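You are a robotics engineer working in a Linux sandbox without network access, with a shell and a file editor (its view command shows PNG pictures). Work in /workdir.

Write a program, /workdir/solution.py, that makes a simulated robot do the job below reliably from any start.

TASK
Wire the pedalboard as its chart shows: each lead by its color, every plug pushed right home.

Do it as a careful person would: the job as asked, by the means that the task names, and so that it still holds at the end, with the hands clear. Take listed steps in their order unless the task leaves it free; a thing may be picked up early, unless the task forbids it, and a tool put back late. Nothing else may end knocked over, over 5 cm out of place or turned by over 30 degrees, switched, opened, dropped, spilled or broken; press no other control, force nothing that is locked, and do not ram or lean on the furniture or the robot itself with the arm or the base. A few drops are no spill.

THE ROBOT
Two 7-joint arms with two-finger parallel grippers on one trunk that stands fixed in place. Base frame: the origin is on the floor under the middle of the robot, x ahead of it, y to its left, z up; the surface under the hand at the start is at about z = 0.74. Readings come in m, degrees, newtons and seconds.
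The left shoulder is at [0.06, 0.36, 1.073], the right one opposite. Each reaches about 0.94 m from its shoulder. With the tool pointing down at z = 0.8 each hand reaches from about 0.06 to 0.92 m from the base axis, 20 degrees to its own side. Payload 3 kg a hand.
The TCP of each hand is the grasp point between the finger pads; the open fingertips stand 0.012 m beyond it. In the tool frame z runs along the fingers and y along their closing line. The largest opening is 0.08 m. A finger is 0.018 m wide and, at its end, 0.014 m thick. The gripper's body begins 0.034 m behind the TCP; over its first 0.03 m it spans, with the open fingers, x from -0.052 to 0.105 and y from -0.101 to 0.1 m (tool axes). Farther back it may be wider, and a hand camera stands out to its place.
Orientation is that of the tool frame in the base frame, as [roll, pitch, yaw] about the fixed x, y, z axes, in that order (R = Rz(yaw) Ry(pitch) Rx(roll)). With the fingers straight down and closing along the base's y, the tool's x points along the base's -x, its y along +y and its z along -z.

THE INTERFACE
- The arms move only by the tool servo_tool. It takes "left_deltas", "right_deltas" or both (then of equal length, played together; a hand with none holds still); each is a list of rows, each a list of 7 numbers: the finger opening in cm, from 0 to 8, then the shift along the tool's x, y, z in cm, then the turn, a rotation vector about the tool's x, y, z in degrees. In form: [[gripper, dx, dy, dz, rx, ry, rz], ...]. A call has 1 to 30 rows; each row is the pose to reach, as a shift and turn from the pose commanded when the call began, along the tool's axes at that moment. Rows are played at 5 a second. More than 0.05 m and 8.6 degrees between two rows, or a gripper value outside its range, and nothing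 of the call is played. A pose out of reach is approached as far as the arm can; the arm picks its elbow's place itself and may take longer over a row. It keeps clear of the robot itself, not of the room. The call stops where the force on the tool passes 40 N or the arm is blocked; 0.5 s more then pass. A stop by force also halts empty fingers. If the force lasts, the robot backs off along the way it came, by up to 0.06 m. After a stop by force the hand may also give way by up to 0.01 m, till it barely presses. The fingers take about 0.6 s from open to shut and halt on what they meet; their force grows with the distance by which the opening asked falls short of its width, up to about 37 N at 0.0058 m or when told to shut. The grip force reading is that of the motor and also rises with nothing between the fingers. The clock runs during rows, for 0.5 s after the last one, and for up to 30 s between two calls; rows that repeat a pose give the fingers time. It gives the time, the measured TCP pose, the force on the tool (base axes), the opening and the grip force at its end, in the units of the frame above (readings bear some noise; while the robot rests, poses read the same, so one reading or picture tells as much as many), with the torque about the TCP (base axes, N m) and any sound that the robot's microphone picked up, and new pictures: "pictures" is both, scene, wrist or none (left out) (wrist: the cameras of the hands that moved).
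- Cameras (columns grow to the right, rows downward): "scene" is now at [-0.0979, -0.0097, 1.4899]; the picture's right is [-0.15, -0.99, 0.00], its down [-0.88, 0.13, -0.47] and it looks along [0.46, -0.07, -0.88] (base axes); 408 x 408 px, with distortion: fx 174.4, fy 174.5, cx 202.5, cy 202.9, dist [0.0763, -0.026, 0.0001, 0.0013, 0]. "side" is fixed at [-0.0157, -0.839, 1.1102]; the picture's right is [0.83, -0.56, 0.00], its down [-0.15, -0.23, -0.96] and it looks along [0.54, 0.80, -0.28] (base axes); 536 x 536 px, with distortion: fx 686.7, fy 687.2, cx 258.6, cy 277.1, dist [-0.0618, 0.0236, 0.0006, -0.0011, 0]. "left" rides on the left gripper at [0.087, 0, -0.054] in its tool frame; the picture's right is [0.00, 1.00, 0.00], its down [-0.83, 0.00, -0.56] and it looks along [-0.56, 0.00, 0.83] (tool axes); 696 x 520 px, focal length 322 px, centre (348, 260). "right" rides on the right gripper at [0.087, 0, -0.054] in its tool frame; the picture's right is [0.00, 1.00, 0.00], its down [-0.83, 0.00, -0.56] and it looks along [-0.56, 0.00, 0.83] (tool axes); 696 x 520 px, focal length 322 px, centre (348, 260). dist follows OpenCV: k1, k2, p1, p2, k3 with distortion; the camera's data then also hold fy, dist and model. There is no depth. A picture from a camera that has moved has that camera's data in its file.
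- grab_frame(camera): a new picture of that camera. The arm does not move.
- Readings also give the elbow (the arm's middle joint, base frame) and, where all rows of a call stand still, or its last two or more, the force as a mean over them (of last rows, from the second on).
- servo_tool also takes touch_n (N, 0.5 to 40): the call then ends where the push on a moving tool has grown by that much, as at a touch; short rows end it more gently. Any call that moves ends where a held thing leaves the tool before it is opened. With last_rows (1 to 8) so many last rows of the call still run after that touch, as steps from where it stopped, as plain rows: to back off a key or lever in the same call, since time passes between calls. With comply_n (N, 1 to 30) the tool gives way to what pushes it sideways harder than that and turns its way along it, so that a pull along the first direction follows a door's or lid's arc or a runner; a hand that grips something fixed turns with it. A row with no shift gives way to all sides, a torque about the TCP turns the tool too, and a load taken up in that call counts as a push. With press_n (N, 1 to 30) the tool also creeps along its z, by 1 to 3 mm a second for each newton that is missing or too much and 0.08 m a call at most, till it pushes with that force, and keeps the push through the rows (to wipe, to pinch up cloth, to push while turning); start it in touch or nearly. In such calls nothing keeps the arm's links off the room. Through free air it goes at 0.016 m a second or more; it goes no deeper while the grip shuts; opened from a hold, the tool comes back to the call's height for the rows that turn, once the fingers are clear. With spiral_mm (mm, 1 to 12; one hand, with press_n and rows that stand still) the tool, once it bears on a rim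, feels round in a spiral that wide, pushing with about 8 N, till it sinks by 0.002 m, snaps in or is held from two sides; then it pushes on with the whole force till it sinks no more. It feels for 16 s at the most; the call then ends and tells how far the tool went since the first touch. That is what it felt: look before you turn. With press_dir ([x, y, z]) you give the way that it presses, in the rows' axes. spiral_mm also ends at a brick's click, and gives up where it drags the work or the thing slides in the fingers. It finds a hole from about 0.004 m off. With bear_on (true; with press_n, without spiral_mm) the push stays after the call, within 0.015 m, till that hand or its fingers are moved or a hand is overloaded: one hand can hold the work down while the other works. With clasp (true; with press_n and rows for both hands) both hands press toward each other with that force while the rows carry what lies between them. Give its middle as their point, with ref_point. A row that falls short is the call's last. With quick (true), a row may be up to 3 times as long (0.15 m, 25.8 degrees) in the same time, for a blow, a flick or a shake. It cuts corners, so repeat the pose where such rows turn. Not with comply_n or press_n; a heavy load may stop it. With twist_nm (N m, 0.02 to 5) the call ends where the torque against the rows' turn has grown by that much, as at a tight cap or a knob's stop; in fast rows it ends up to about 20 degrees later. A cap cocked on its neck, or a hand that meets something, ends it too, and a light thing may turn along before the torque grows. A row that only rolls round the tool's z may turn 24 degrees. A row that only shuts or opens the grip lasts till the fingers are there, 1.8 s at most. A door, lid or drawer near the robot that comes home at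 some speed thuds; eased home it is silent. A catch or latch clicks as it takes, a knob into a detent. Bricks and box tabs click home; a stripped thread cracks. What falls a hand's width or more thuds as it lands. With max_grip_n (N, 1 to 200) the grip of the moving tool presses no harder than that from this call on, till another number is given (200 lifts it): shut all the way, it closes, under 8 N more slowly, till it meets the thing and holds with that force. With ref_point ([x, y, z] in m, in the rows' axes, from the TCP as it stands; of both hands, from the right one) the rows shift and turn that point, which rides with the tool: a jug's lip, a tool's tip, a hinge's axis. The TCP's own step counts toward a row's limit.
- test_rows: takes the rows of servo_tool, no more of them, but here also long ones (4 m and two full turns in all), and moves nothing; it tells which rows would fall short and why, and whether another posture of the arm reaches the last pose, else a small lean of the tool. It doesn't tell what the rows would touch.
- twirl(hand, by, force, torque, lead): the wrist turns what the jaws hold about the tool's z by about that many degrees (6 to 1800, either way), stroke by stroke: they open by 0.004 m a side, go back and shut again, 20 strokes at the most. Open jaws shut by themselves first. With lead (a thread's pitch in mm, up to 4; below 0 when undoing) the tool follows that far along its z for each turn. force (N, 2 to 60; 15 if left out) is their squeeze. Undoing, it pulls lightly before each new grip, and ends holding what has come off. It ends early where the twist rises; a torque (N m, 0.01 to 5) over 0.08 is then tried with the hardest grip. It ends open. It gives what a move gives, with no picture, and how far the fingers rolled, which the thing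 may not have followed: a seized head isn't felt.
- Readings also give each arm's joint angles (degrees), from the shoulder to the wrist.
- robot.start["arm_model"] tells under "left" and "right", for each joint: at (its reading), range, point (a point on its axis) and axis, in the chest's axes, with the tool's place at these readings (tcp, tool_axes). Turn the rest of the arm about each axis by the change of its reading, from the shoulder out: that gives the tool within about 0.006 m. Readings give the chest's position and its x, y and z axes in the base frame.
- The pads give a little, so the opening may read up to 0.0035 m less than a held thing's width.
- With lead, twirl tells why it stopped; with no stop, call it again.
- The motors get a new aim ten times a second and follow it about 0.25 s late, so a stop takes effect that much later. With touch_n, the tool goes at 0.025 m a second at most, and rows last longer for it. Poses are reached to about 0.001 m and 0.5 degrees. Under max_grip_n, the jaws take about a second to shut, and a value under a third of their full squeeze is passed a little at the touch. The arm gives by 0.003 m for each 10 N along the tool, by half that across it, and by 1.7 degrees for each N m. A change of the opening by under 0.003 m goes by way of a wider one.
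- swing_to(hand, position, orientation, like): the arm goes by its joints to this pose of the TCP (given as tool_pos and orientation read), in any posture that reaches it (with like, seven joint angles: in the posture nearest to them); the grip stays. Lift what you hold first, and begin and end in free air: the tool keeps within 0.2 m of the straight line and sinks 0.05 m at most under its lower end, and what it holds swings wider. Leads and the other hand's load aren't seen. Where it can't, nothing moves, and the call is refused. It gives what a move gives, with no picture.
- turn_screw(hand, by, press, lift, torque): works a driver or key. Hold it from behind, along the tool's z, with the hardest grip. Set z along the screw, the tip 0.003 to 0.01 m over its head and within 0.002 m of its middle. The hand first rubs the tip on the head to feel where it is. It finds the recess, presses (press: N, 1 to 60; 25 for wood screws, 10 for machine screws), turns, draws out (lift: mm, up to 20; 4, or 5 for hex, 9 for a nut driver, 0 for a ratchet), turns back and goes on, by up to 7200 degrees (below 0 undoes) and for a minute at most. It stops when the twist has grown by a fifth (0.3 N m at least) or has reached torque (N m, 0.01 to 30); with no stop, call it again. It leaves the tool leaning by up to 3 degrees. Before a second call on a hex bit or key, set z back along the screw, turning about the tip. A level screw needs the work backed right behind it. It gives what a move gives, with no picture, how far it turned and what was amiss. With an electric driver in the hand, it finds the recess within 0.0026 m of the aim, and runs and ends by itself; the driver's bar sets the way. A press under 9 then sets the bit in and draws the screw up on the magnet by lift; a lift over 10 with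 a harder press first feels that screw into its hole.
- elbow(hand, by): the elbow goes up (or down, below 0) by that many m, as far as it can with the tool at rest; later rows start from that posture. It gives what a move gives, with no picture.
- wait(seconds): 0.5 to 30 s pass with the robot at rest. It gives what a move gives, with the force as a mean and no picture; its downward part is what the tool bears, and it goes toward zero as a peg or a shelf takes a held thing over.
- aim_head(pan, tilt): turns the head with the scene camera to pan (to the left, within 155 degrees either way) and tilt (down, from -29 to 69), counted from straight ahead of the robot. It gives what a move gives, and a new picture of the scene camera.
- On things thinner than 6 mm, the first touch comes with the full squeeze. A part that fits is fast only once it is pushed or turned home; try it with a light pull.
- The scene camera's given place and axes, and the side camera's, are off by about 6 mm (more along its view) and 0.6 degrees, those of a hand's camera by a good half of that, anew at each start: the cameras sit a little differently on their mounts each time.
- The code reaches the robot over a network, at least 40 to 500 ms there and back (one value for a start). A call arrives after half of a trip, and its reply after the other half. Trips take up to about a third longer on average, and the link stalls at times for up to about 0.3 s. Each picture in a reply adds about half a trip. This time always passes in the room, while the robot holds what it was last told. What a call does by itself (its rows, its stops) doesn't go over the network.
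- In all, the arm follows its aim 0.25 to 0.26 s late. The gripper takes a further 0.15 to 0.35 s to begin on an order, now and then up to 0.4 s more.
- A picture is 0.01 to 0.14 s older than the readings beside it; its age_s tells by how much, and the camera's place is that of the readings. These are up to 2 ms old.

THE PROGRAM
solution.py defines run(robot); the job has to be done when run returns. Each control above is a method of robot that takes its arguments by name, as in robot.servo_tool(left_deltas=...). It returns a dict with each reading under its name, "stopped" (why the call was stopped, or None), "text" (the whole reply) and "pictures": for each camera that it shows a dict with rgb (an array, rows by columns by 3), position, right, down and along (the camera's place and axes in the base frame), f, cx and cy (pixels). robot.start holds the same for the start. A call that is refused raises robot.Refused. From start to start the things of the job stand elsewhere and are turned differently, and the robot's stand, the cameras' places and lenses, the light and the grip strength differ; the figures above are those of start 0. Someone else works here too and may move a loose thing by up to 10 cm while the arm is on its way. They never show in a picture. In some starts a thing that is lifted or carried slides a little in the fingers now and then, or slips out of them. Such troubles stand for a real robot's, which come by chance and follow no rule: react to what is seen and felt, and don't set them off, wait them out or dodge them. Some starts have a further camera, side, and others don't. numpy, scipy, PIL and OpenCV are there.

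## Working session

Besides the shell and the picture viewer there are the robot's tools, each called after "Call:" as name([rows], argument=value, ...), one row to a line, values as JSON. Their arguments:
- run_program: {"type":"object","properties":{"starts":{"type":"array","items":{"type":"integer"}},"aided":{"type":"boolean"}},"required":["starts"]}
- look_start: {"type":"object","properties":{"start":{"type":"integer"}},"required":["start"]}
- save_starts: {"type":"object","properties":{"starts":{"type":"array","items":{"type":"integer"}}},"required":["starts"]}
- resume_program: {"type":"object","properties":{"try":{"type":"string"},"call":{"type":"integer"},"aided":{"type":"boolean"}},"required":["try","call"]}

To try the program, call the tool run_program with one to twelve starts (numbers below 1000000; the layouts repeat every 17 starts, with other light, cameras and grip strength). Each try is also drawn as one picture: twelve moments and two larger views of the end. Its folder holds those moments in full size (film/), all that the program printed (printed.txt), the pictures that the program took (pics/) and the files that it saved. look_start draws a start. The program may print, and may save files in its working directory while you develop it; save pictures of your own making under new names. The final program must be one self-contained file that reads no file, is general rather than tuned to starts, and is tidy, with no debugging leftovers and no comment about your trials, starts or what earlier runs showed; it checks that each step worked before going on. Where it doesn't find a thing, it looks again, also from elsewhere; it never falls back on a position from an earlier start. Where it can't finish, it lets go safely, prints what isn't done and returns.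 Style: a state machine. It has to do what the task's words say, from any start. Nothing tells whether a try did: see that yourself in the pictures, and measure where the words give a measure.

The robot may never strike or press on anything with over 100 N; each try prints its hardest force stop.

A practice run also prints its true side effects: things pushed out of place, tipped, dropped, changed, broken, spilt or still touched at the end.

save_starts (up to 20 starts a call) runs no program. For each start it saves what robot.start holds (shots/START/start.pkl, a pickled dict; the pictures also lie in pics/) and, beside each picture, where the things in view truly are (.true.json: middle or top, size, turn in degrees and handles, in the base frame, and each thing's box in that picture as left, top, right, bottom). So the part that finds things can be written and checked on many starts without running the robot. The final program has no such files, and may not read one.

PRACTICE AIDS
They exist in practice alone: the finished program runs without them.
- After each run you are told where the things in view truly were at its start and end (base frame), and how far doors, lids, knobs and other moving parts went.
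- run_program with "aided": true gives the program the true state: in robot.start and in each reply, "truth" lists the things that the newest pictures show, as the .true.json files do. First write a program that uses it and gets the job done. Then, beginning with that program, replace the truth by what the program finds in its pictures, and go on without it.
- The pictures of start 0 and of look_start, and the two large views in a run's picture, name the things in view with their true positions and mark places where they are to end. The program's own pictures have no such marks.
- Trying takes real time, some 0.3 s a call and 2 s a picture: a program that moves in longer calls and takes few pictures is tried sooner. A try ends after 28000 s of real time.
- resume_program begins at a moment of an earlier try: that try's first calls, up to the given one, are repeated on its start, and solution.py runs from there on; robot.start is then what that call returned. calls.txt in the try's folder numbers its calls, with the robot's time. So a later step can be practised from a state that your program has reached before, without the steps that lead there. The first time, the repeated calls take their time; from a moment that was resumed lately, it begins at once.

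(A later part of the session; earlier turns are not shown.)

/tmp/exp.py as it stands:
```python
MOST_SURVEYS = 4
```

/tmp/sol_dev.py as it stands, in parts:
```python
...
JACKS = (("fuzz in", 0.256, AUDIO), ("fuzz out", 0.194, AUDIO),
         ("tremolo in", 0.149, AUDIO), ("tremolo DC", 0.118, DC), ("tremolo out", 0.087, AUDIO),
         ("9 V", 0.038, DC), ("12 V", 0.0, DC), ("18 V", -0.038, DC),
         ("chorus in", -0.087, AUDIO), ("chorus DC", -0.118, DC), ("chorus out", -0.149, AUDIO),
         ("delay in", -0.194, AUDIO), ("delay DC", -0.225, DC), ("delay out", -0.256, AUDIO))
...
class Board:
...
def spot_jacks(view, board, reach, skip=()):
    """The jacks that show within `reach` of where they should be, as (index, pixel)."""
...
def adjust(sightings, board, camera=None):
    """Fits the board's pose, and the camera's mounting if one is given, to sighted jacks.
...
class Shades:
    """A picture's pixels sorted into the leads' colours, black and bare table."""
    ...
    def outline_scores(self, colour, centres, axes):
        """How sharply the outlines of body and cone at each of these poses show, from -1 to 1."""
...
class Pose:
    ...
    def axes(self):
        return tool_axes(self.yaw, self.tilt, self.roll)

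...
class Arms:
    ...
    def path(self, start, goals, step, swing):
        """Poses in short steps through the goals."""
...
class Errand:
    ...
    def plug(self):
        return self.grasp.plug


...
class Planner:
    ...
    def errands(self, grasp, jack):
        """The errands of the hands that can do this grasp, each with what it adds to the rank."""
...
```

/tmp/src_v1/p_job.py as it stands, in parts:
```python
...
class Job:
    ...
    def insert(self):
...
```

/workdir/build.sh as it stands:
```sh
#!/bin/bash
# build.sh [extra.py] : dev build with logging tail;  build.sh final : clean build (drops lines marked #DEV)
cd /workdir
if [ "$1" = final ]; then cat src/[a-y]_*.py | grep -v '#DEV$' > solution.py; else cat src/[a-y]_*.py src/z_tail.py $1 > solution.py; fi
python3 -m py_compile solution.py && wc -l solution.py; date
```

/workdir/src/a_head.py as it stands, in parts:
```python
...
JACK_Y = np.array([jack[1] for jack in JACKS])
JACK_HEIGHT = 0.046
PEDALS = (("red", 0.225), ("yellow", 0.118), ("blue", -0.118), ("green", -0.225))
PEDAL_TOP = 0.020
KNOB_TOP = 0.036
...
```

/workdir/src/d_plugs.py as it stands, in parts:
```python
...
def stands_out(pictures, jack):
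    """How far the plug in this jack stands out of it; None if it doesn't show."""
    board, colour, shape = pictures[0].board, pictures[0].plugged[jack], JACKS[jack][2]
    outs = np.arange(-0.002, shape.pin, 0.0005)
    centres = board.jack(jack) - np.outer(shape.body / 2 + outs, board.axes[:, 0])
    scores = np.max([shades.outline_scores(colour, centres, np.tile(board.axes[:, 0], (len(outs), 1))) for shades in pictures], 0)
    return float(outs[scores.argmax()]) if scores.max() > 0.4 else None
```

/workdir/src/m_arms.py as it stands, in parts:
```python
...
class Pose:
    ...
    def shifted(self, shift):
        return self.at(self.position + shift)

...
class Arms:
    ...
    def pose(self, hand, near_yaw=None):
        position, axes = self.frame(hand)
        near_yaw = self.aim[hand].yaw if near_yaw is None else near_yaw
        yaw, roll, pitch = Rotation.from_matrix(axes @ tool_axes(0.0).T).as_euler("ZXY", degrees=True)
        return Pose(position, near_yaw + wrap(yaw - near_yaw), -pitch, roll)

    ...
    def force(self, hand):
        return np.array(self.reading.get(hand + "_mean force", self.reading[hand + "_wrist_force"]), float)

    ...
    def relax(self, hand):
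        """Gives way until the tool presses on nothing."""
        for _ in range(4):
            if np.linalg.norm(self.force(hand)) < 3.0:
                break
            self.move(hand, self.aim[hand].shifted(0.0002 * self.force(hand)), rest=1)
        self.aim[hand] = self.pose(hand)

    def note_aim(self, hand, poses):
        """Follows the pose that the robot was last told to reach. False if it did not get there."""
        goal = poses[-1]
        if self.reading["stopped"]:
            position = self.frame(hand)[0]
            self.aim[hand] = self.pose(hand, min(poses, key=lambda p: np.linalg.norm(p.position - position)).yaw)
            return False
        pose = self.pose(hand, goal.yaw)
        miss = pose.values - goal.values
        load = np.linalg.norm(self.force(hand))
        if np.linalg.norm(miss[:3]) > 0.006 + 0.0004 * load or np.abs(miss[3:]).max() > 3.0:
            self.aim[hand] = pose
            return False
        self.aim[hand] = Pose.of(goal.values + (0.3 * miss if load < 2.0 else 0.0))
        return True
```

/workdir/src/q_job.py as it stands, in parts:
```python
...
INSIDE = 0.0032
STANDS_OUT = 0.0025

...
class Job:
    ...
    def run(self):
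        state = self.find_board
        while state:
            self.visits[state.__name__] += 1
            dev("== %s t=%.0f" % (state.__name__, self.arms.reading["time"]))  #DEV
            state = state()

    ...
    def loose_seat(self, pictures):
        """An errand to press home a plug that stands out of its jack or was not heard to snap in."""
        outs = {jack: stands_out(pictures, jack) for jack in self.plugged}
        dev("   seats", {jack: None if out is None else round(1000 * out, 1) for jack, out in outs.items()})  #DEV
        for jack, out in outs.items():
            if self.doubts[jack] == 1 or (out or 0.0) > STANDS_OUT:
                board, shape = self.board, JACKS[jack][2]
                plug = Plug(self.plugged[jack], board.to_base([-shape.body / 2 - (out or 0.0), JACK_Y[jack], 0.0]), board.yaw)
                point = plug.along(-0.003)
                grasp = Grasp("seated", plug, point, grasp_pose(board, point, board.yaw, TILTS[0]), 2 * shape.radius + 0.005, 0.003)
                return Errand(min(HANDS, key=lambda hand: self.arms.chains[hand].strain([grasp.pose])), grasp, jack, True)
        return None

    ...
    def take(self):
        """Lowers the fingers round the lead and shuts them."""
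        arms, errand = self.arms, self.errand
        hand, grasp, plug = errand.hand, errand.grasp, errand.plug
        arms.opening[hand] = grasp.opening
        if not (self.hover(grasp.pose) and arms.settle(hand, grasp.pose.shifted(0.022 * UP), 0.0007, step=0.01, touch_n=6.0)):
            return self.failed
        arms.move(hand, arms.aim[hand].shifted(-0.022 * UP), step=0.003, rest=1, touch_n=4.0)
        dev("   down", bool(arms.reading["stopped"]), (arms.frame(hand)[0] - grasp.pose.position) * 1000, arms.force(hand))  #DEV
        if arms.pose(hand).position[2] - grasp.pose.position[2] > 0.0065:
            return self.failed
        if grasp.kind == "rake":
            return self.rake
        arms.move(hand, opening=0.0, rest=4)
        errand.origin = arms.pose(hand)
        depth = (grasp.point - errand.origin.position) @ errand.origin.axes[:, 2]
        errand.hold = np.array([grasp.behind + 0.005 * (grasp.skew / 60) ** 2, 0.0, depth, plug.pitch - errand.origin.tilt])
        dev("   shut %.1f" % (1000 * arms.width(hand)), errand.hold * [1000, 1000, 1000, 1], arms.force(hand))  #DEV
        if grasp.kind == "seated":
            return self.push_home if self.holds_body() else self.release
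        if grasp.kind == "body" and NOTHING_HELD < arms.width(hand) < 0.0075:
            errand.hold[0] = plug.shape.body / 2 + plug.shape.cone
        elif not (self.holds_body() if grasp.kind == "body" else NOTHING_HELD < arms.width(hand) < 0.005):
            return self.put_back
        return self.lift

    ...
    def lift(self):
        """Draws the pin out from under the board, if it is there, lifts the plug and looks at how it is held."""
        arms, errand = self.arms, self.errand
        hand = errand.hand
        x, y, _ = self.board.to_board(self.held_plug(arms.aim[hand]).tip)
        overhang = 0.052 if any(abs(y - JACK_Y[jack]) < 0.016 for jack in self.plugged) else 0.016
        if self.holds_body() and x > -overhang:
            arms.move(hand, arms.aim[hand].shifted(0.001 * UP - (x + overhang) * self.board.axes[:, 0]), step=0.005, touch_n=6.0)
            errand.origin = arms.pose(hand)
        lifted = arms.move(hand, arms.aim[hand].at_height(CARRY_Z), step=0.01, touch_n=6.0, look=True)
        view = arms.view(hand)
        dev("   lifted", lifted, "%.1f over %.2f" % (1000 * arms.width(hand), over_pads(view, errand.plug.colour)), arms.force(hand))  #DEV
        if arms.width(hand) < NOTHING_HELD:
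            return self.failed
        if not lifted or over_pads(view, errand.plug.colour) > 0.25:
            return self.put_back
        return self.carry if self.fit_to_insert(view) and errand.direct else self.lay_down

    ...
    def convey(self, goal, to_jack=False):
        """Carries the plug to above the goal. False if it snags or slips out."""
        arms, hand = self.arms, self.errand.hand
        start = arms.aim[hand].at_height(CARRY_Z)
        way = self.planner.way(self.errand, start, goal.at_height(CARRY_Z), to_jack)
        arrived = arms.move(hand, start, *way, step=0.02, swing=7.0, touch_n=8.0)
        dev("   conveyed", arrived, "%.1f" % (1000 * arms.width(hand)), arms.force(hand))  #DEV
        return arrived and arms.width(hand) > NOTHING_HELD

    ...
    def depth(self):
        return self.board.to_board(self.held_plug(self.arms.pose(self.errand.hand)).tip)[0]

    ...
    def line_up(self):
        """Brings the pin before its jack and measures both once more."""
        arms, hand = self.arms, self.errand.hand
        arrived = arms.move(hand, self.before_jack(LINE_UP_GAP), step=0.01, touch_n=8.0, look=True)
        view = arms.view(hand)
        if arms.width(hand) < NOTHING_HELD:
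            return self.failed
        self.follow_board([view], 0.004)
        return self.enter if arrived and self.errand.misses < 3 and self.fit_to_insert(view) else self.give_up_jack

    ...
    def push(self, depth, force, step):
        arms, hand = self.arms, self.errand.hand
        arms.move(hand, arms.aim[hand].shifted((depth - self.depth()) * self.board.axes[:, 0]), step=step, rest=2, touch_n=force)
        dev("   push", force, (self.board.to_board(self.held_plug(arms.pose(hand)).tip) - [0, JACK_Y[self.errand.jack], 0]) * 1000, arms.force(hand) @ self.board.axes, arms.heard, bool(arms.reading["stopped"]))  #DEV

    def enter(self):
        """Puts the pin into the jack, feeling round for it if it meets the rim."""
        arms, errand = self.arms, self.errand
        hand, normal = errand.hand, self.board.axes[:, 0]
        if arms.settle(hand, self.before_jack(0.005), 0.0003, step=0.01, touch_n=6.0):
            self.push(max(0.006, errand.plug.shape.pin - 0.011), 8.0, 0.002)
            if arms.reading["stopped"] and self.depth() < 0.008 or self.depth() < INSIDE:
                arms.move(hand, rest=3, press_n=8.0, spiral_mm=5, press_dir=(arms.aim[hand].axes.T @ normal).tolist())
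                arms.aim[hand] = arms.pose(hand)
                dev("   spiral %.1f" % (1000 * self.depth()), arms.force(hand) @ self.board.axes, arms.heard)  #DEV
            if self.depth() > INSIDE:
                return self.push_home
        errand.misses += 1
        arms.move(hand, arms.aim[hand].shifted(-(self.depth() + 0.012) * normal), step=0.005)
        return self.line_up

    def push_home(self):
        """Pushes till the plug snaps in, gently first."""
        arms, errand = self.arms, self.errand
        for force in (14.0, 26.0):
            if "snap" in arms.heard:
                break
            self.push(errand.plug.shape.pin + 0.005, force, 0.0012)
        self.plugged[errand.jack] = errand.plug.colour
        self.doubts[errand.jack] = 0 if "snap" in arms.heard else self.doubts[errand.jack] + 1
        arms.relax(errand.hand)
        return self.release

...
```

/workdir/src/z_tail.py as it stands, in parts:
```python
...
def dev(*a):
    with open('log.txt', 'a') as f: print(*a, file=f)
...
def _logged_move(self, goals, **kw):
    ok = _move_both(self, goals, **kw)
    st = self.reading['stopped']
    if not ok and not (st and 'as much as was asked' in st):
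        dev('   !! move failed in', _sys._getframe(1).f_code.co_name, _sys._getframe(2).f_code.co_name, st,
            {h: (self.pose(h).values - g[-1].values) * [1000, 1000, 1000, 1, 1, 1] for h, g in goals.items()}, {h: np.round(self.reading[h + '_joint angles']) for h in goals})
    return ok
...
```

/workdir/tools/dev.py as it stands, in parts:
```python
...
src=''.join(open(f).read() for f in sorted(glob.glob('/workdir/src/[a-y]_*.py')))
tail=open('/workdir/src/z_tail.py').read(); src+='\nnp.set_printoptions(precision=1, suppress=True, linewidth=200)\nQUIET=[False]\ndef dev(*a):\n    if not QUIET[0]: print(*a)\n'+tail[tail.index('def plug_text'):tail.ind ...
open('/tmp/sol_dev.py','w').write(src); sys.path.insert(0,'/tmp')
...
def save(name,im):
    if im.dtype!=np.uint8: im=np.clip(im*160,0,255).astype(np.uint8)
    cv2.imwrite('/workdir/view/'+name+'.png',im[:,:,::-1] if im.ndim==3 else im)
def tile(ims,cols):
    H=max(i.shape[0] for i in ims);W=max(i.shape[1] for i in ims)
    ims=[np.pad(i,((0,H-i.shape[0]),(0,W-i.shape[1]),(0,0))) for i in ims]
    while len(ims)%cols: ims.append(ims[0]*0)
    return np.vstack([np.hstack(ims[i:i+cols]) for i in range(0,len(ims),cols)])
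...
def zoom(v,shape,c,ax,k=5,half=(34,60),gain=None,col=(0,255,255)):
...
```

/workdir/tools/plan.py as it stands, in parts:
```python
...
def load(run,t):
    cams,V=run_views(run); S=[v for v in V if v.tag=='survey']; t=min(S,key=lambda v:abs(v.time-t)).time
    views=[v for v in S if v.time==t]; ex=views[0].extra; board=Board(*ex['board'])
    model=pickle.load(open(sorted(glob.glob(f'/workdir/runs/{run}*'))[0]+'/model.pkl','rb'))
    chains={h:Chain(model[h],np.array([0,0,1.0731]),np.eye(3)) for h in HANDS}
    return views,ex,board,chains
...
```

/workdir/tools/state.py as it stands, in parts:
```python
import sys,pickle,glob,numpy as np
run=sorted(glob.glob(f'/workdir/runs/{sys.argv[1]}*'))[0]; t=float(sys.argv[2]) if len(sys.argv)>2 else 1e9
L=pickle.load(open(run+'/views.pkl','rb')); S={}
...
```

Call:
run_program(starts=[0,3,7,11])

```text
start 0: the program ran to its end; ended at 343 s after 117 calls; force stops 0; side effects: none; picture: runs/014_start0/film.png
truly, at the start (base frame, m): orange lead middle [0.287, 0.031, 0.744]; orange plug middle [0.281, 0.155, 0.747], turned 3.0 degrees; orange plug middle [0.292, -0.093, 0.747], turned -178.0 degrees; white lead middle [0.316, -0.12, 0.743]; white plug middle [0.32, 0.051, 0.745], turned 178.0 degrees; white plug middle [0.314, -0.291, 0.745], turned 0.0 degrees; blue lead middle [0.352, -0.054, 0.743]; blue plug middle [0.347, 0.136, 0.747], turned 140.0 degrees; blue plug middle [0.357, -0.243, 0.747], turned 135.0 degrees; red lead middle [0.39, -0.17, 0.743]; red plug middle [0.373, 0.035, 0.745], turned -176.0 degrees; red plug middle [0.408, -0.376, 0.745], turned 6.0 degrees; green lead middle [0.482, -0.056, 0.746]; green plug middle [0.477, 0.069, 0.747], turned 1.0 degrees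; green plug middle [0.494, -0.18, 0.747], turned -170.0 degrees; purple lead middle [0.468, -0.186, 0.743]
truly, at the end (base frame, m): orange lead middle [0.287, 0.031, 0.744]; orange plug middle [0.281, 0.155, 0.747], turned 3.0 degrees; orange plug middle [0.292, -0.093, 0.747], turned -178.0 degrees; white lead middle [0.316, -0.12, 0.743]; white plug middle [0.32, 0.051, 0.745], turned 178.0 degrees; white plug middle [0.314, -0.291, 0.745], turned 0.0 degrees; blue lead middle [0.353, -0.053, 0.743]; blue plug middle [0.347, 0.136, 0.747], turned 81.0 degrees; blue plug middle [0.356, -0.243, 0.747], turned 165.0 degrees; red lead middle [0.419, -0.201, 0.763]; red plug middle [0.517, -0.093, 0.786], turned -95.0 degrees; red plug middle [0.504, -0.318, 0.786], turned 91.0 degrees; green lead middle [0.411, -0.241, 0.766]; green plug middle [0.514, -0.287, 0.786], turned -94.0 degrees; green plug middle [0.362, -0.134, 0.747], turned 12.0 degrees; purple lead middle [0.448, -0.168, 0.743]
Not done: orange plug into fuzz out, orange plug into tremolo in, blue plug into tremolo out, blue plug into chorus in, green plug into chorus out, white plug into tremolo DC, white plug into 18 V, purple plug into 9 V, purple plug into chorus DC.

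start 3: the program ran to its end; ended at 413 s after 131 calls; force stops 0; side effects: none; picture: runs/014_start3/film.png
truly, at the start (base frame, m): orange lead middle [0.359, 0.192, 0.744]; orange plug middle [0.372, 0.316, 0.747], turned -5.0 degrees; orange plug middle [0.347, 0.068, 0.747], turned 176.0 degrees; white lead middle [0.358, -0.016, 0.743]; white plug middle [0.4, 0.149, 0.746], turned 161.0 degrees; white plug middle [0.34, -0.186, 0.745], turned -7.0 degrees; blue lead middle [0.42, 0.191, 0.743]; blue plug middle [0.42, 0.381, 0.747], turned 120.0 degrees; blue plug middle [0.421, 0.002, 0.747], turned 80.0 degrees; red lead middle [0.391, 0.096, 0.744]; red plug middle [0.455, 0.292, 0.746], turned 162.0 degrees; red plug middle [0.329, -0.101, 0.746], turned -21.0 degrees; green lead middle [0.467, 0.257, 0.744]; green plug middle [0.473, 0.381, 0.747], turned 177.0 degrees; green plug middle [0.463, 0.132, 0.747], turned -1.0 degrees; purple lead middle [0.487, 0.051, 0.743]
truly, at the end (base frame, m): orange lead middle [0.359, 0.192, 0.744]; orange plug middle [0.372, 0.316, 0.747], turned -4.0 degrees; orange plug middle [0.337, 0.07, 0.747], turned 168.0 degrees; white lead middle [0.357, -0.017, 0.743]; white plug middle [0.397, 0.149, 0.746], turned 126.0 degrees; white plug middle [0.337, -0.186, 0.746], turned 107.0 degrees; blue lead middle [0.437, 0.062, 0.769]; blue plug middle [0.534, 0.154, 0.786], turned -89.0 degrees; blue plug middle [0.535, -0.02, 0.786], turned -101.0 degrees; red lead middle [0.41, 0.07, 0.749]; red plug middle [0.448, 0.271, 0.746], turned 173.0 degrees; red plug middle [0.332, -0.116, 0.746], turned -42.0 degrees; green lead middle [0.462, -0.102, 0.769]; green plug middle [0.535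, -0.127, 0.786], turned 90.0 degrees; green plug middle [0.528, -0.082, 0.786], turned 91.0 degrees; purple lead middle [0.487, 0.051, 0.743]
Not done: orange plug into fuzz out, orange plug into tremolo in, white plug into tremolo DC, white plug into 18 V, purple plug into 9 V, purple plug into chorus DC, red plug into 12 V, red plug into delay DC.

start 7: the program ran to its end; ended at 346 s after 119 calls; force stops 0; side effects: none; picture: runs/014_start7/film.png
truly, at the start (base frame, m): orange lead middle [0.386, 0.138, 0.744]; orange plug middle [0.393, 0.262, 0.747], turned -3.0 degrees; orange plug middle [0.376, 0.013, 0.747], turned 175.0 degrees; white lead middle [0.407, -0.029, 0.743]; white plug middle [0.428, 0.141, 0.745], turned 172.0 degrees; white plug middle [0.388, -0.199, 0.745], turned -6.0 degrees; blue lead middle [0.457, 0.055, 0.743]; blue plug middle [0.457, 0.245, 0.747], turned 148.0 degrees; blue plug middle [0.457, -0.134, 0.747], turned 129.0 degrees; red lead middle [0.528, 0.086, 0.743]; red plug middle [0.557, 0.29, 0.745], turned 171.0 degrees; red plug middle [0.499, -0.118, 0.745], turned -7.0 degrees; green lead middle [0.514, 0.136, 0.744]; green plug middle [0.52, 0.261, 0.747], turned 177.0 degrees; green plug middle [0.511, 0.012, 0.747], turned -1.0 degrees; purple lead middle [0.538, -0.065, 0.743]
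truly, at the end (base frame, m): orange lead middle [0.386, 0.138, 0.744]; orange plug middle [0.393, 0.262, 0.747], turned -3.0 degrees; orange plug middle [0.376, 0.013, 0.747], turned 175.0 degrees; white lead middle [0.407, -0.028, 0.743]; white plug middle [0.427, 0.142, 0.746], turned 86.0 degrees; white plug middle [0.387, -0.199, 0.746], turned 167.0 degrees; blue lead middle [0.509, 0.039, 0.775]; blue plug middle [0.616, 0.117, 0.786], turned -94.0 degrees; blue plug middle [0.6, -0.056, 0.786], turned 91.0 degrees; red lead middle [0.528, 0.086, 0.743]; red plug middle [0.557, 0.29, 0.746], turned 165.0 degrees; red plug middle [0.499, -0.118, 0.746], turned 0.0 degrees; green lead middle [0.473, -0.179, 0.765]; green plug middle [0.59, -0.163, 0.786], turned 84.0 degrees; green plug middle [0.371, -0.244, 0.747], turned -145.0 degrees; purple lead middle [0.538, -0.065, 0.743]
Not done: orange plug into fuzz out, orange plug into tremolo in, green plug into chorus out, white plug into tremolo DC, white plug into 18 V, purple plug into 9 V, purple plug into chorus DC, red plug into 12 V, red plug into delay DC.

start 11: the program ran to its end; ended at 295 s after 108 calls; force stops 0; side effects: none; picture: runs/014_start11/film.png
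truly, at the start (base frame, m): orange lead middle [0.405, 0.037, 0.744]; orange plug middle [0.411, 0.162, 0.747], turned -2.0 degrees; orange plug middle [0.397, -0.087, 0.747], turned 176.0 degrees; white lead middle [0.411, -0.158, 0.743]; white plug middle [0.423, 0.013, 0.745], turned 175.0 degrees; white plug middle [0.4, -0.329, 0.745], turned -3.0 degrees; blue lead middle [0.573, -0.034, 0.743]; blue plug middle [0.56, 0.155, 0.747], turned 140.0 degrees; blue plug middle [0.587, -0.223, 0.747], turned 146.0 degrees; red lead middle [0.489, -0.026, 0.743]; red plug middle [0.483, 0.18, 0.745], turned -179.0 degrees; red plug middle [0.496, -0.232, 0.745], turned 3.0 degrees; green lead middle [0.522, 0.004, 0.744]; green plug middle [0.522, 0.129, 0.747], turned 180.0 degrees; green plug middle [0.523, -0.121, 0.747], turned 0.0 degrees; purple lead middle [0.523, -0.174, 0.743]
truly, at the end (base frame, m): orange lead middle [0.405, 0.037, 0.744]; orange plug middle [0.411, 0.162, 0.747], turned -2.0 degrees; orange plug middle [0.397, -0.087, 0.747], turned 176.0 degrees; white lead middle [0.414, -0.155, 0.743]; white plug middle [0.422, 0.016, 0.746], turned 24.0 degrees; white plug middle [0.4, -0.325, 0.746], turned 68.0 degrees; blue lead middle [0.539, -0.035, 0.746]; blue plug middle [0.526, 0.151, 0.747], turned -163.0 degrees; blue plug middle [0.513, -0.222, 0.747], turned -11.0 degrees; red lead middle [0.485, -0.026, 0.743]; red plug middle [0.482, 0.18, 0.746], turned 176.0 degrees; red plug middle [0.495, -0.232, 0.746], turned 15.0 degrees; green lead middle [0.539, -0.274, 0.78]; green plug middle [0.614, -0.304, 0.786], turned 85.0 degrees; green plug middle [0.616, -0.259, 0.786], turned 87.0 degrees; purple lead middle [0.509, -0.173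, 0.743]
Not done: orange plug into fuzz out, orange plug into tremolo in, blue plug into tremolo out, blue plug into chorus in, white plug into tremolo DC, white plug into 18 V, purple plug into 9 V, purple plug into chorus DC, red plug into 12 V, red plug into delay DC.
```

```bash
cd /workdir; cat > tools/brief.py <<'E'
"""brief.py RUNGLOB : one line per errand"""
import sys,glob,re
for d in sorted(glob.glob(f'/workdir/runs/{sys.argv[1]}*')):
    print('#####',d.split('/')[-1]); line=''; t=0; full=len(sys.argv)>2
    for l in open(d+'/log.txt'):
        l=re.sub(r'\s+',' ',l.strip()).replace('[ ','[').replace(' ]',']')
        m=re.match(r'== (\w+) t=(\d+)',l)
        if m:
            t=m[2]
            if m[1]=='survey' and line: print(line); line=''
            if m[1] in('rake','lay_down','put_back','failed','give_up_jack','find_board') and t!='0': line+=' '+m[1].upper()
            continue
        if l.startswith('>>'): line+=f' {t}:'+l[2:].replace('left','L').replace('right','R').replace(' True','').replace('False','INDIRECT')
        elif l.startswith('!!'): line+=' '+l[:150]
        elif l.startswith('seats'):
            v=eval(l[6:]); bad={k:x for k,x in v.items() if x is None or abs(x)>1.5}
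            if bad: line+=' seats'+str(bad)
        elif l.startswith('jacks'):
            s=re.findall(r'\] ([\d.]+) \[(.*?)\] (\S+)$',l)[0]
            if max(abs(float(x)) for x in s[1].split())>1.5 or float(s[0])>0.8: line+=' '+l
        elif l.startswith('fit'): line+=' fit'+(l[l.index('['):] if '[' in l else l[3:])
        elif l.startswith('down'):
            if 'True' in l or full: line+=' '+l
        elif l.startswith('shut'): line+=' '+l[:l.index('[')].strip()
        elif l.startswith('lifted'):
            if 'False' in l or float(l.split()[4])>0.1 or float(l.split()[2])<0.6: line+=' '+l
        elif l.startswith('risen'):
            if 'False' in l or float(l.split()[3])>0.1: line+=' '+l
        elif l.startswith('conveyed'):
            if 'False' in l: line+=' '+l
        elif l.startswith('hold'):
            v=l[6:l.index(']')].split(); line+=' h(%s %s %s)%s'%(v[0],v[2],v[3],l.split()[-1][1:])
        elif l.startswith('push'):
            if full: line+=' '+l
            elif l.split()[1]!='8.0': line+=' P%s%s'%(l.split()[1][:-2],'snap' if 'snap' in l else '')
        elif l.startswith(('spiral','place','cable')) or (full and l.startswith('via')): line+=' '+l
    print(line,'end',t)
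E
python3 tools/brief.py 014 full; python3 tools/maps.py 014_start0,014_start3,014_start7,014_start11 0-900 4 2.0
```

```text
##### 014_start0
 60: R red 12 (d106 y-292 h5 yaw-82 p0 s0.91) [body skew0 tilt4 open25 behind2 z13 cost0.0] fit[body skew0 tilt3 open25 behind2 z13 cost0.0] down False [0.3 -0.9 0.9] [0.1 -0.5 0.3] shut 9.6 h(0.6 9.4 -3.4).89 h(0.5 8.9 -2.).95 push 8.0 [4.2 0.1 0.5] [-4. 0.6 1.] False push 14.0 [10.1 0.3 0.3] [-14.1 -1.6 4.8] snap False
 seats{12: -2.0} 132: R red 6 (d169 y108 h5 yaw97 p0 s1.00) [body skew0 tilt4 open25 behind2 z16 cost2.5] fit[body skew0 tilt3 open25 behind2 z16 cost2.5] down True [-0.7 0.4 1.4] [-0.4 0.1 0.5] shut 9.8 h(1.1 12.5 -4.).93 LAY_DOWN place [-150. 75.] 50.0 0.8
 seats{12: -2.0} 186: R red 6 (d151 y79 h5 yaw58 p0 s1.00) [body skew0 tilt4 open25 behind2 z13 cost0.0] fit[body skew0 tilt2 open25 behind2 z13 cost0.0] down False [-0.4 0.2 0.6] [1. -0.4 -0.7] shut 10.1 h(1. 7.2 -3.6).93 h(0.8 6.9 -3.).89 push 8.0 [-0.3 0.2 0.6] [0.9 -1.2 2.5] True !! move failed in move enter stopped in row 4 (right hand): it sank and bears again, or is held from two sides; the commanded pose is now the measured spiral 7.3 [-6.3 -0.1 1.] snap
 seats{12: -2.0} 256: R green 11 (d66 y149 h5 yaw95 p0 s0.96) [body skew58 tilt24 open62 behind-2 z15 cost3.0] fit[body skew64 tilt14 open71 behind-3 z14 cost2.9] down False [-0.4 -0.3 -0.4] [-0.7 0.1 0.4] shut 12.4 h(-0.4 8.2 -13.8).80 via [-200. 160. 153.] tail [-167.2 -53.8] 96 0.86 h(0.1 8.4 -13.3).86 push 8.0 [17.4 -0.1 0.] [-3.1 0.3 -1.5] False push 14.0 [30.1 -0.4 -0.] [-12.1 -0.6 0.8] snap False
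 end 339
##### 014_start11
 58: R green 11 (d122 y223 h6 yaw93 p0 s0.88) [body skew0 tilt4 open27 behind2 z14 cost0.0] fit[body skew0 tilt2 open27 behind2 z14 cost0.0] down False [-0.4 1.8 0.3] [-0.3 0. 0.9] shut 12.7 h(0.8 7.4 -2.6).91 via [-200. 200. 153.] tail [-162.8 -52.8] 94 0.85 h(0.8 7. -1.6).00 push 8.0 [17.6 -0.3 0.] [-3.5 -2.9 0.5] False push 14.0 [23.4 -0.4 -0.3] [4.9 -3.8 -1.1] True push 26.0 [28.2 -0.2 -0.4] [-11.6 -4.6 1.7] False
 146: R green 11 (d18 y-194 h46 yaw0 p0 s0.00) [seated skew0 tilt4 open18 behind3 z50 cost0.0] down False [-0.2 2.4 1.2] [0.5 0.4 -0.5] shut 12.4 push 14.0 [30.4 0.1 0.1] [-11.8 -4.1 5.4] snap False
 seats{11: -2.0} 179: R green 10 (d193 y-77 h6 yaw120 p0 s0.99) [body skew0 tilt4 open27 behind6 z14 cost0.3] fit[body skew0 tilt-1 open27 behind6 z14 cost0.4] down True [-0.5 -1.4 1.9] [1. 0.4 1.2] shut 12.0 lifted True 12.0 over 0.12 [0.4 -0.6 0.1] h(4. 8.4 -0.4).95 h(4.4 8.4 0.6).91 push 8.0 [16.7 -0.3 -0.] [-2.9 -2. -0.5] False push 14.0 [30.6 -0.2 0.1] [-12. -2.6 1.4] snap False
 seats{11: -2.0} 254: R blue 8 INDIRECT (d39 y-110 h6 yaw-82 p0 s1.00) [rake skew0 tilt24 open0 behind63 z16 cost4.8] cable 0.85 [-0.5 0. 0.] down False [-0.7 0.3 1.9] [0.6 -0.7 0.] RAKE
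 end 290
##### 014_start3
 69: L blue 8 (d121 y-59 h6 yaw-92 p0 s1.00) [body skew0 tilt4 open27 behind2 z14 cost0.0] fit[body skew0 tilt3 open27 behind2 z15 cost0.0] down False [0.4 -0.2 0.] [0.3 0.1 -0.3] shut 12.4 h(1. 7.1 -3.1).93 via [-160. -120. 155.] tail [-137.5 170.1] 78 0.87 h(1.6 7.3 -2.1).93 push 8.0 [16.5 0.4 0.1] [-2.6 -0.2 -2.8] False push 14.0 [31.2 0.2 -0.2] [-10. 0.8 -0.1] snap False
 156: L blue 4 (d117 y171 h7 yaw67 p0 s0.91) [body skew0 tilt4 open27 behind2 z18 cost1.5] fit[body skew0 tilt1 open27 behind2 z17 cost1.5] down False [0. -0.2 -0.8] [-0.1 0.9 0.4] shut 12.5 h(1.9 9.5 -1.8).95 h(1.6 9.3 1.2).00 push 8.0 [18.2 0.3 -0.3] [-3.4 0.9 -2.1] False push 14.0 [30.9 0.1 -0.1] [-12.1 1.4 0.6] snap False
 seats{8: -2.0, 4: -2.0} 236: L green 11 (d65 y307 h7 yaw87 p0 s0.76) [body skew-12 tilt4 open32 behind2 z15 cost0.5] fit[body skew-12 tilt1 open32 behind2 z14 cost0.5] down False [-1.5 -1.1 0.5] [0. 0.5 -0.2] shut 12.7 h(2.4 7.4 -1.8).80 via [-120. -200. 126.] tail [-132. -130.] 76 0.50 h(2.9 8. 1.).93 push 8.0 [16.1 0.2 0.1] [-3.4 -1.6 0.2] False push 14.0 [31.4 -0.2 0.] [-9.9 2.9 2.5] snap False
 seats{8: -2.0, 4: -2.0} 331: R green 10 (d161 y-50 h7 yaw124 p0 s1.00) [body skew-34 tilt4 open44 behind-3 z15 cost1.6] fit[body skew-34 tilt3 open44 behind1 z14 cost1.4] down False [-0.8 -0.9 0.7] [-0.3 -0.5 0.6] shut 12.6 h(-0.3 6.5 -4.9).82 h(-0.6 6.3 -5.2).84 push 8.0 [15.6 -0.3 -0.4] [3.7 0.5 -2.7] True push 14.0 [20.8 -0.2 -0.] [1. 0.7 0.7] True push 26.0 [27.6 -0.3 -1.7] [-14.6 -2.4 3.] False
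 end 407
##### 014_start7
 62: L blue 8 (d142 y-170 h6 yaw-83 p0 s0.98) [body skew0 tilt4 open27 behind2 z14 cost0.0] fit[body skew0 tilt2 open27 behind2 z14 cost0.0] down False [-1.5 1.1 -0.] [-0.6 0.2 -0.5] shut 12.0 h(2.7 6.7 -3.3).89 via [-111.4 -126.7 95.] tail [-173.7 174.2] 94 0.90 h(2.6 6.5 -2.7).95 push 8.0 [2.1 -0.9 -0.4] [-0.7 1.2 0.3] True !! move failed in move enter stopped in row 4 (left hand): it sank and bears again, or is held from two sides; the commanded pose is now the measured  spiral 18.9 [-3.7 0.1 1.4] push 14.0 [21.5 -0.3 0.1] [3.4 -0.6 -0.3] True push 26.0 [27.4 -0.4 -0.] [-10. 1.8 3.] False
 146: L blue 8 (d18 y-87 h46 yaw0 p0 s0.00) [seated skew0 tilt4 open18 behind3 z50 cost0.0] down False [-0. 0.7 -0.2] [-0.9 -0.4 -0.2] shut 11.8 push 14.0 [29.8 -0.4 -0.3] [-9.3 -0.4 1.2] snap False
 seats{8: -2.0} 182: L blue 4 (d179 y179 h6 yaw94 p0 s1.00) [body skew0 tilt4 open27 behind2 z14 cost0.0] fit[body skew0 tilt2 open27 behind2 z14 cost0.0] down False [1. 0.7 0.1] [0.4 0.2 -0.1] shut 12.1 h(1.4 6.7 -2.4).84 h(1.5 6.8 -2.4).93 push 8.0 [17.8 -0.2 0.2] [-3.3 -2.3 0.5] False push 14.0 [30.7 -0.4 0.1] [-9.6 1.6 2.3] snap False
 seats{8: -2.0} 260: L green 11 (d115 y212 h6 yaw92 p0 s0.92) [body skew0 tilt4 open27 behind2 z14 cost0.0] fit[body skew0 tilt2 open27 behind2 z14 cost0.0] down False [-1.1 0.9 0.1] [-1.3 0. -0.1] shut 12.5 h(3.2 7. -1.7).89 via [-160. -120. 153.] tail [-162.2 -89.3] 46 0.72 h(2.4 6.3 -1.4).91 push 8.0 [16.2 0.1 0.1] [-3. 0.1 -2.6] False push 14.0 [30.7 0.2 0.4] [-0.9 0.7 -1.3] snap True
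 !! swing refused left it found no way there; nothing moved end 339
```

View /workdir/view/a.png

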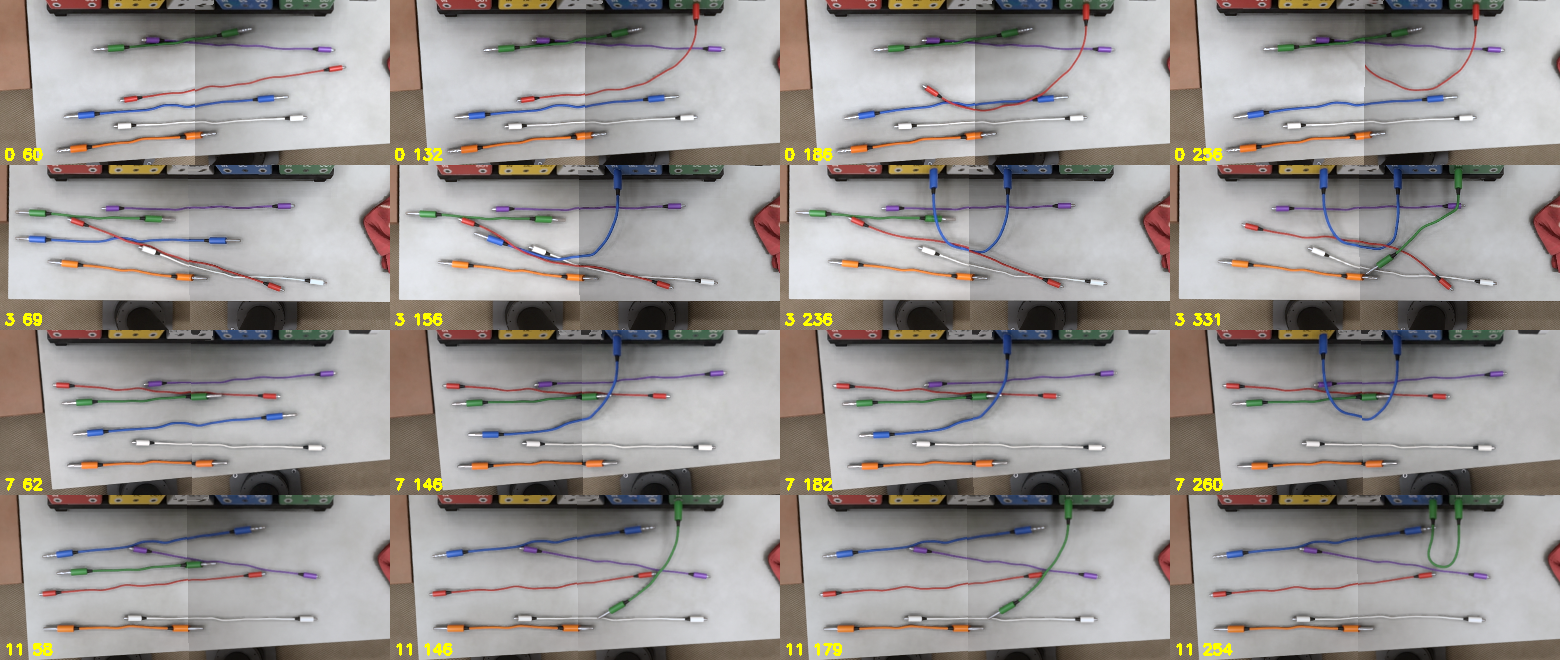

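```bash
cd /workdir; cat > /tmp/t.py <<'E'
import sys; sys.path.insert(0,'/workdir/tools')
from plan import *
ims=[]
for run,t in (('014_start0',256),('014_start3',331),('014_start7',146),('014_start7',182),('014_start11',146),('014_start11',254)):
    views,ex,board,chains=load(run,t)
    S=[(v,spot_jacks(v,board,0.008,ex['plugged'])) for v in views]; b2,miss=adjust(S,board); print(run,t,(b2.origin-board.origin)*1000, board.origin[2]*1000); board=Board(*b2.origin[:2],board.origin[2],b2.yaw)
    pics=[Shades(v,board,ex['plugged']) for v in views]
    for jack,colour in ex['plugged'].items():
        shape=JACKS[jack][2]; outs=np.arange(-0.006,0.0061,0.001); c=board.jack(jack)-np.outer(shape.body/2+outs,board.axes[:,0])
        sc=[s.outline_scores(colour,c,np.tile(board.axes[:,0],(len(outs),1))) for s in pics]; k=int(np.argmax([s.max() for s in sc]))
        print('  ',jack,k,np.round(100*sc[k]).astype(int))
        ims.append(zoom(views[k],shape,board.jack(jack)-shape.body/2*board.axes[:,0],board.axes[:,0],k=5,half=(22,36)))
save('a',tile(ims,7))
E
python3 /tmp/t.py
```

```text
014_start0 256 [0.5 0.3 0.3] 785.1548832440941
   12 1 [36 45 54 60 55 53 51 42 31 22 18 16 15]
   6 0 [29 34 38 43 53 61 56 50 41 32 23 20 19]
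014_start3 331 [ 0.6 -0.3 -0. ] 786.7629474776714
   8 0 [44 50 57 62 60 55 50 41 33 30 27 28 25]
   4 1 [48 49 57 69 75 68 60 55 46 39 33 30 29]
   11 1 [41 49 54 58 61 63 56 46 40 33 32 26 23]
014_start7 146 [0.2 0.2 0.1] 786.231228088677
   8 0 [32 35 41 45 49 54 61 62 58 47 37 33 28]
014_start7 182 [ 0.2 -0.1  0.1] 786.231228088677
   8 0 [39 44 50 57 62 58 53 46 35 30 27 27 26]
014_start11 146 [ 0.5 -0.1  0.2] 786.0186683800256
   11 1 [30 34 39 39 39 43 50 56 54 45 32 25 21]
014_start11 254 [-0.5 -0.3  0.1] 786.0186683800256
   11 1 [46 48 53 59 62 54 42 33 28 25 20 17 18]
   10 1 [44 47 52 60 66 63 53 43 34 29 23 20 18]
```

View /workdir/view/a.png

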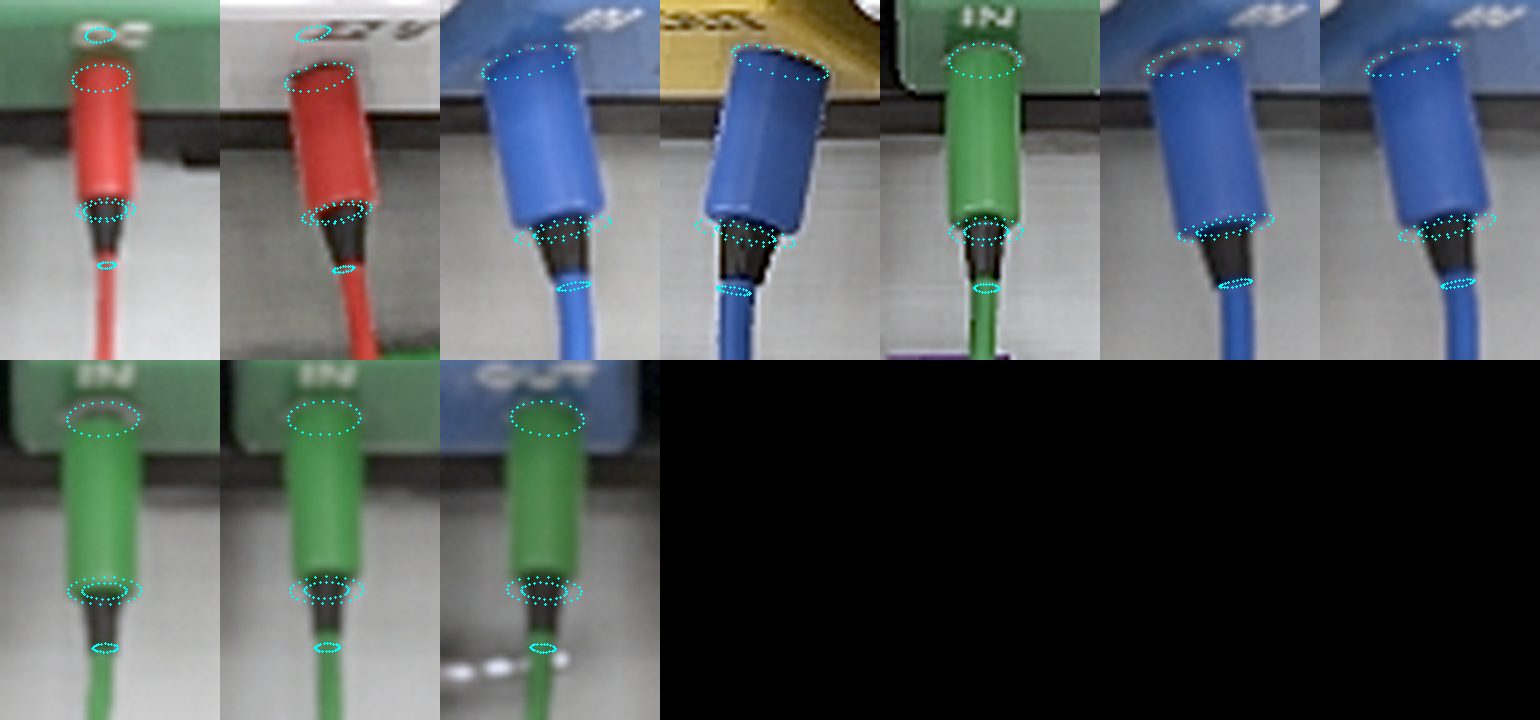

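```bash
cd /workdir; python3 - <<'E'
p='/workdir/src/a_head.py'; s=open(p).read()
s=s.replace("JACK_HEIGHT = 0.046\n","JACK_HEIGHT = 0.046\nSINKS_IN = 0.0018\n")
open(p,'w').write(s)
p='/workdir/src/d_plugs.py'; s=open(p).read()
s=s.replace("np.outer(shape.body / 2 + outs, board.axes[:, 0])","np.outer(shape.body / 2 - SINKS_IN + outs, board.axes[:, 0])")
open(p,'w').write(s)
p='/workdir/src/m_arms.py'; s=open(p).read()
s=s.replace("shifted(0.0002 * self.force(hand))","shifted(0.00035 * self.force(hand))")
s=s.replace("> 0.006 + 0.0004 * load","> 0.006 + 0.0005 * load")
open(p,'w').write(s)
p='/workdir/src/q_job.py'; s=open(p).read()
s=s.replace("[-shape.body / 2 - (out or 0.0), JACK_Y[jack], 0.0]","[SINKS_IN - shape.body / 2 - (out or 0.0), JACK_Y[jack], 0.0]")
s=s.replace('''        for force in (14.0, 26.0):
            if "snap" in arms.heard:
                break
            self.push(errand.plug.shape.pin + 0.005, force, 0.0012)''','''        for beyond in (0.0045, 0.001, 0.001, 0.001):
            if "snap" in arms.heard or np.linalg.norm(arms.force(errand.hand)) > 27.0:
                break
            self.push(max(errand.plug.shape.pin + SINKS_IN, self.depth() + 0.002) + beyond, 30.0, 0.0015)''')
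s=s.replace("STANDS_OUT = 0.0025","STANDS_OUT = 0.0023")
s=s.replace('''                arms.aim[hand] = arms.pose(hand)
                dev("   spiral''','''                dev("   spiral''')
open(p,'w').write(s)
p='/workdir/src/z_tail.py'; s=open(p).read()
s=s.replace("not (st and 'as much as was asked' in st)","not (st and ('as much as was asked' in st or 'spiral_mm' in kw))")
open(p,'w').write(s)
p='/workdir/tools/brief.py'; s=open(p).read()
s=s.replace("line+=' P%s%s'%(l.split()[1][:-2],'snap' if 'snap' in l else '')","line+=' P%.0f/%.0f%s'%(float(l.split()[2][1:]),-float(l.split()[5][1:]),'*' if 'snap' in l else '')")
open(p,'w').write(s)
E
grep -n "spiral" runs/014_start7/calls.txt | cut -c1-600 | head -3; echo "MOST_SURVEYS = 24" > /tmp/exp.py; ./build.sh /tmp/exp.py
```

```text
1887 solution.py
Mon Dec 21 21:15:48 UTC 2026
```

```bash
cd /workdir; python3 - <<'E'
p='/workdir/src/q_job.py'; s=open(p).read()
s=s.replace('''                dev("   spiral''','''                arms.aim[hand] = arms.pose(hand)
                dev("   spiral''')
open(p,'w').write(s)
E
./build.sh /tmp/exp.py
```

```text
1888 solution.py
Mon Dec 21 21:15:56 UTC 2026
```

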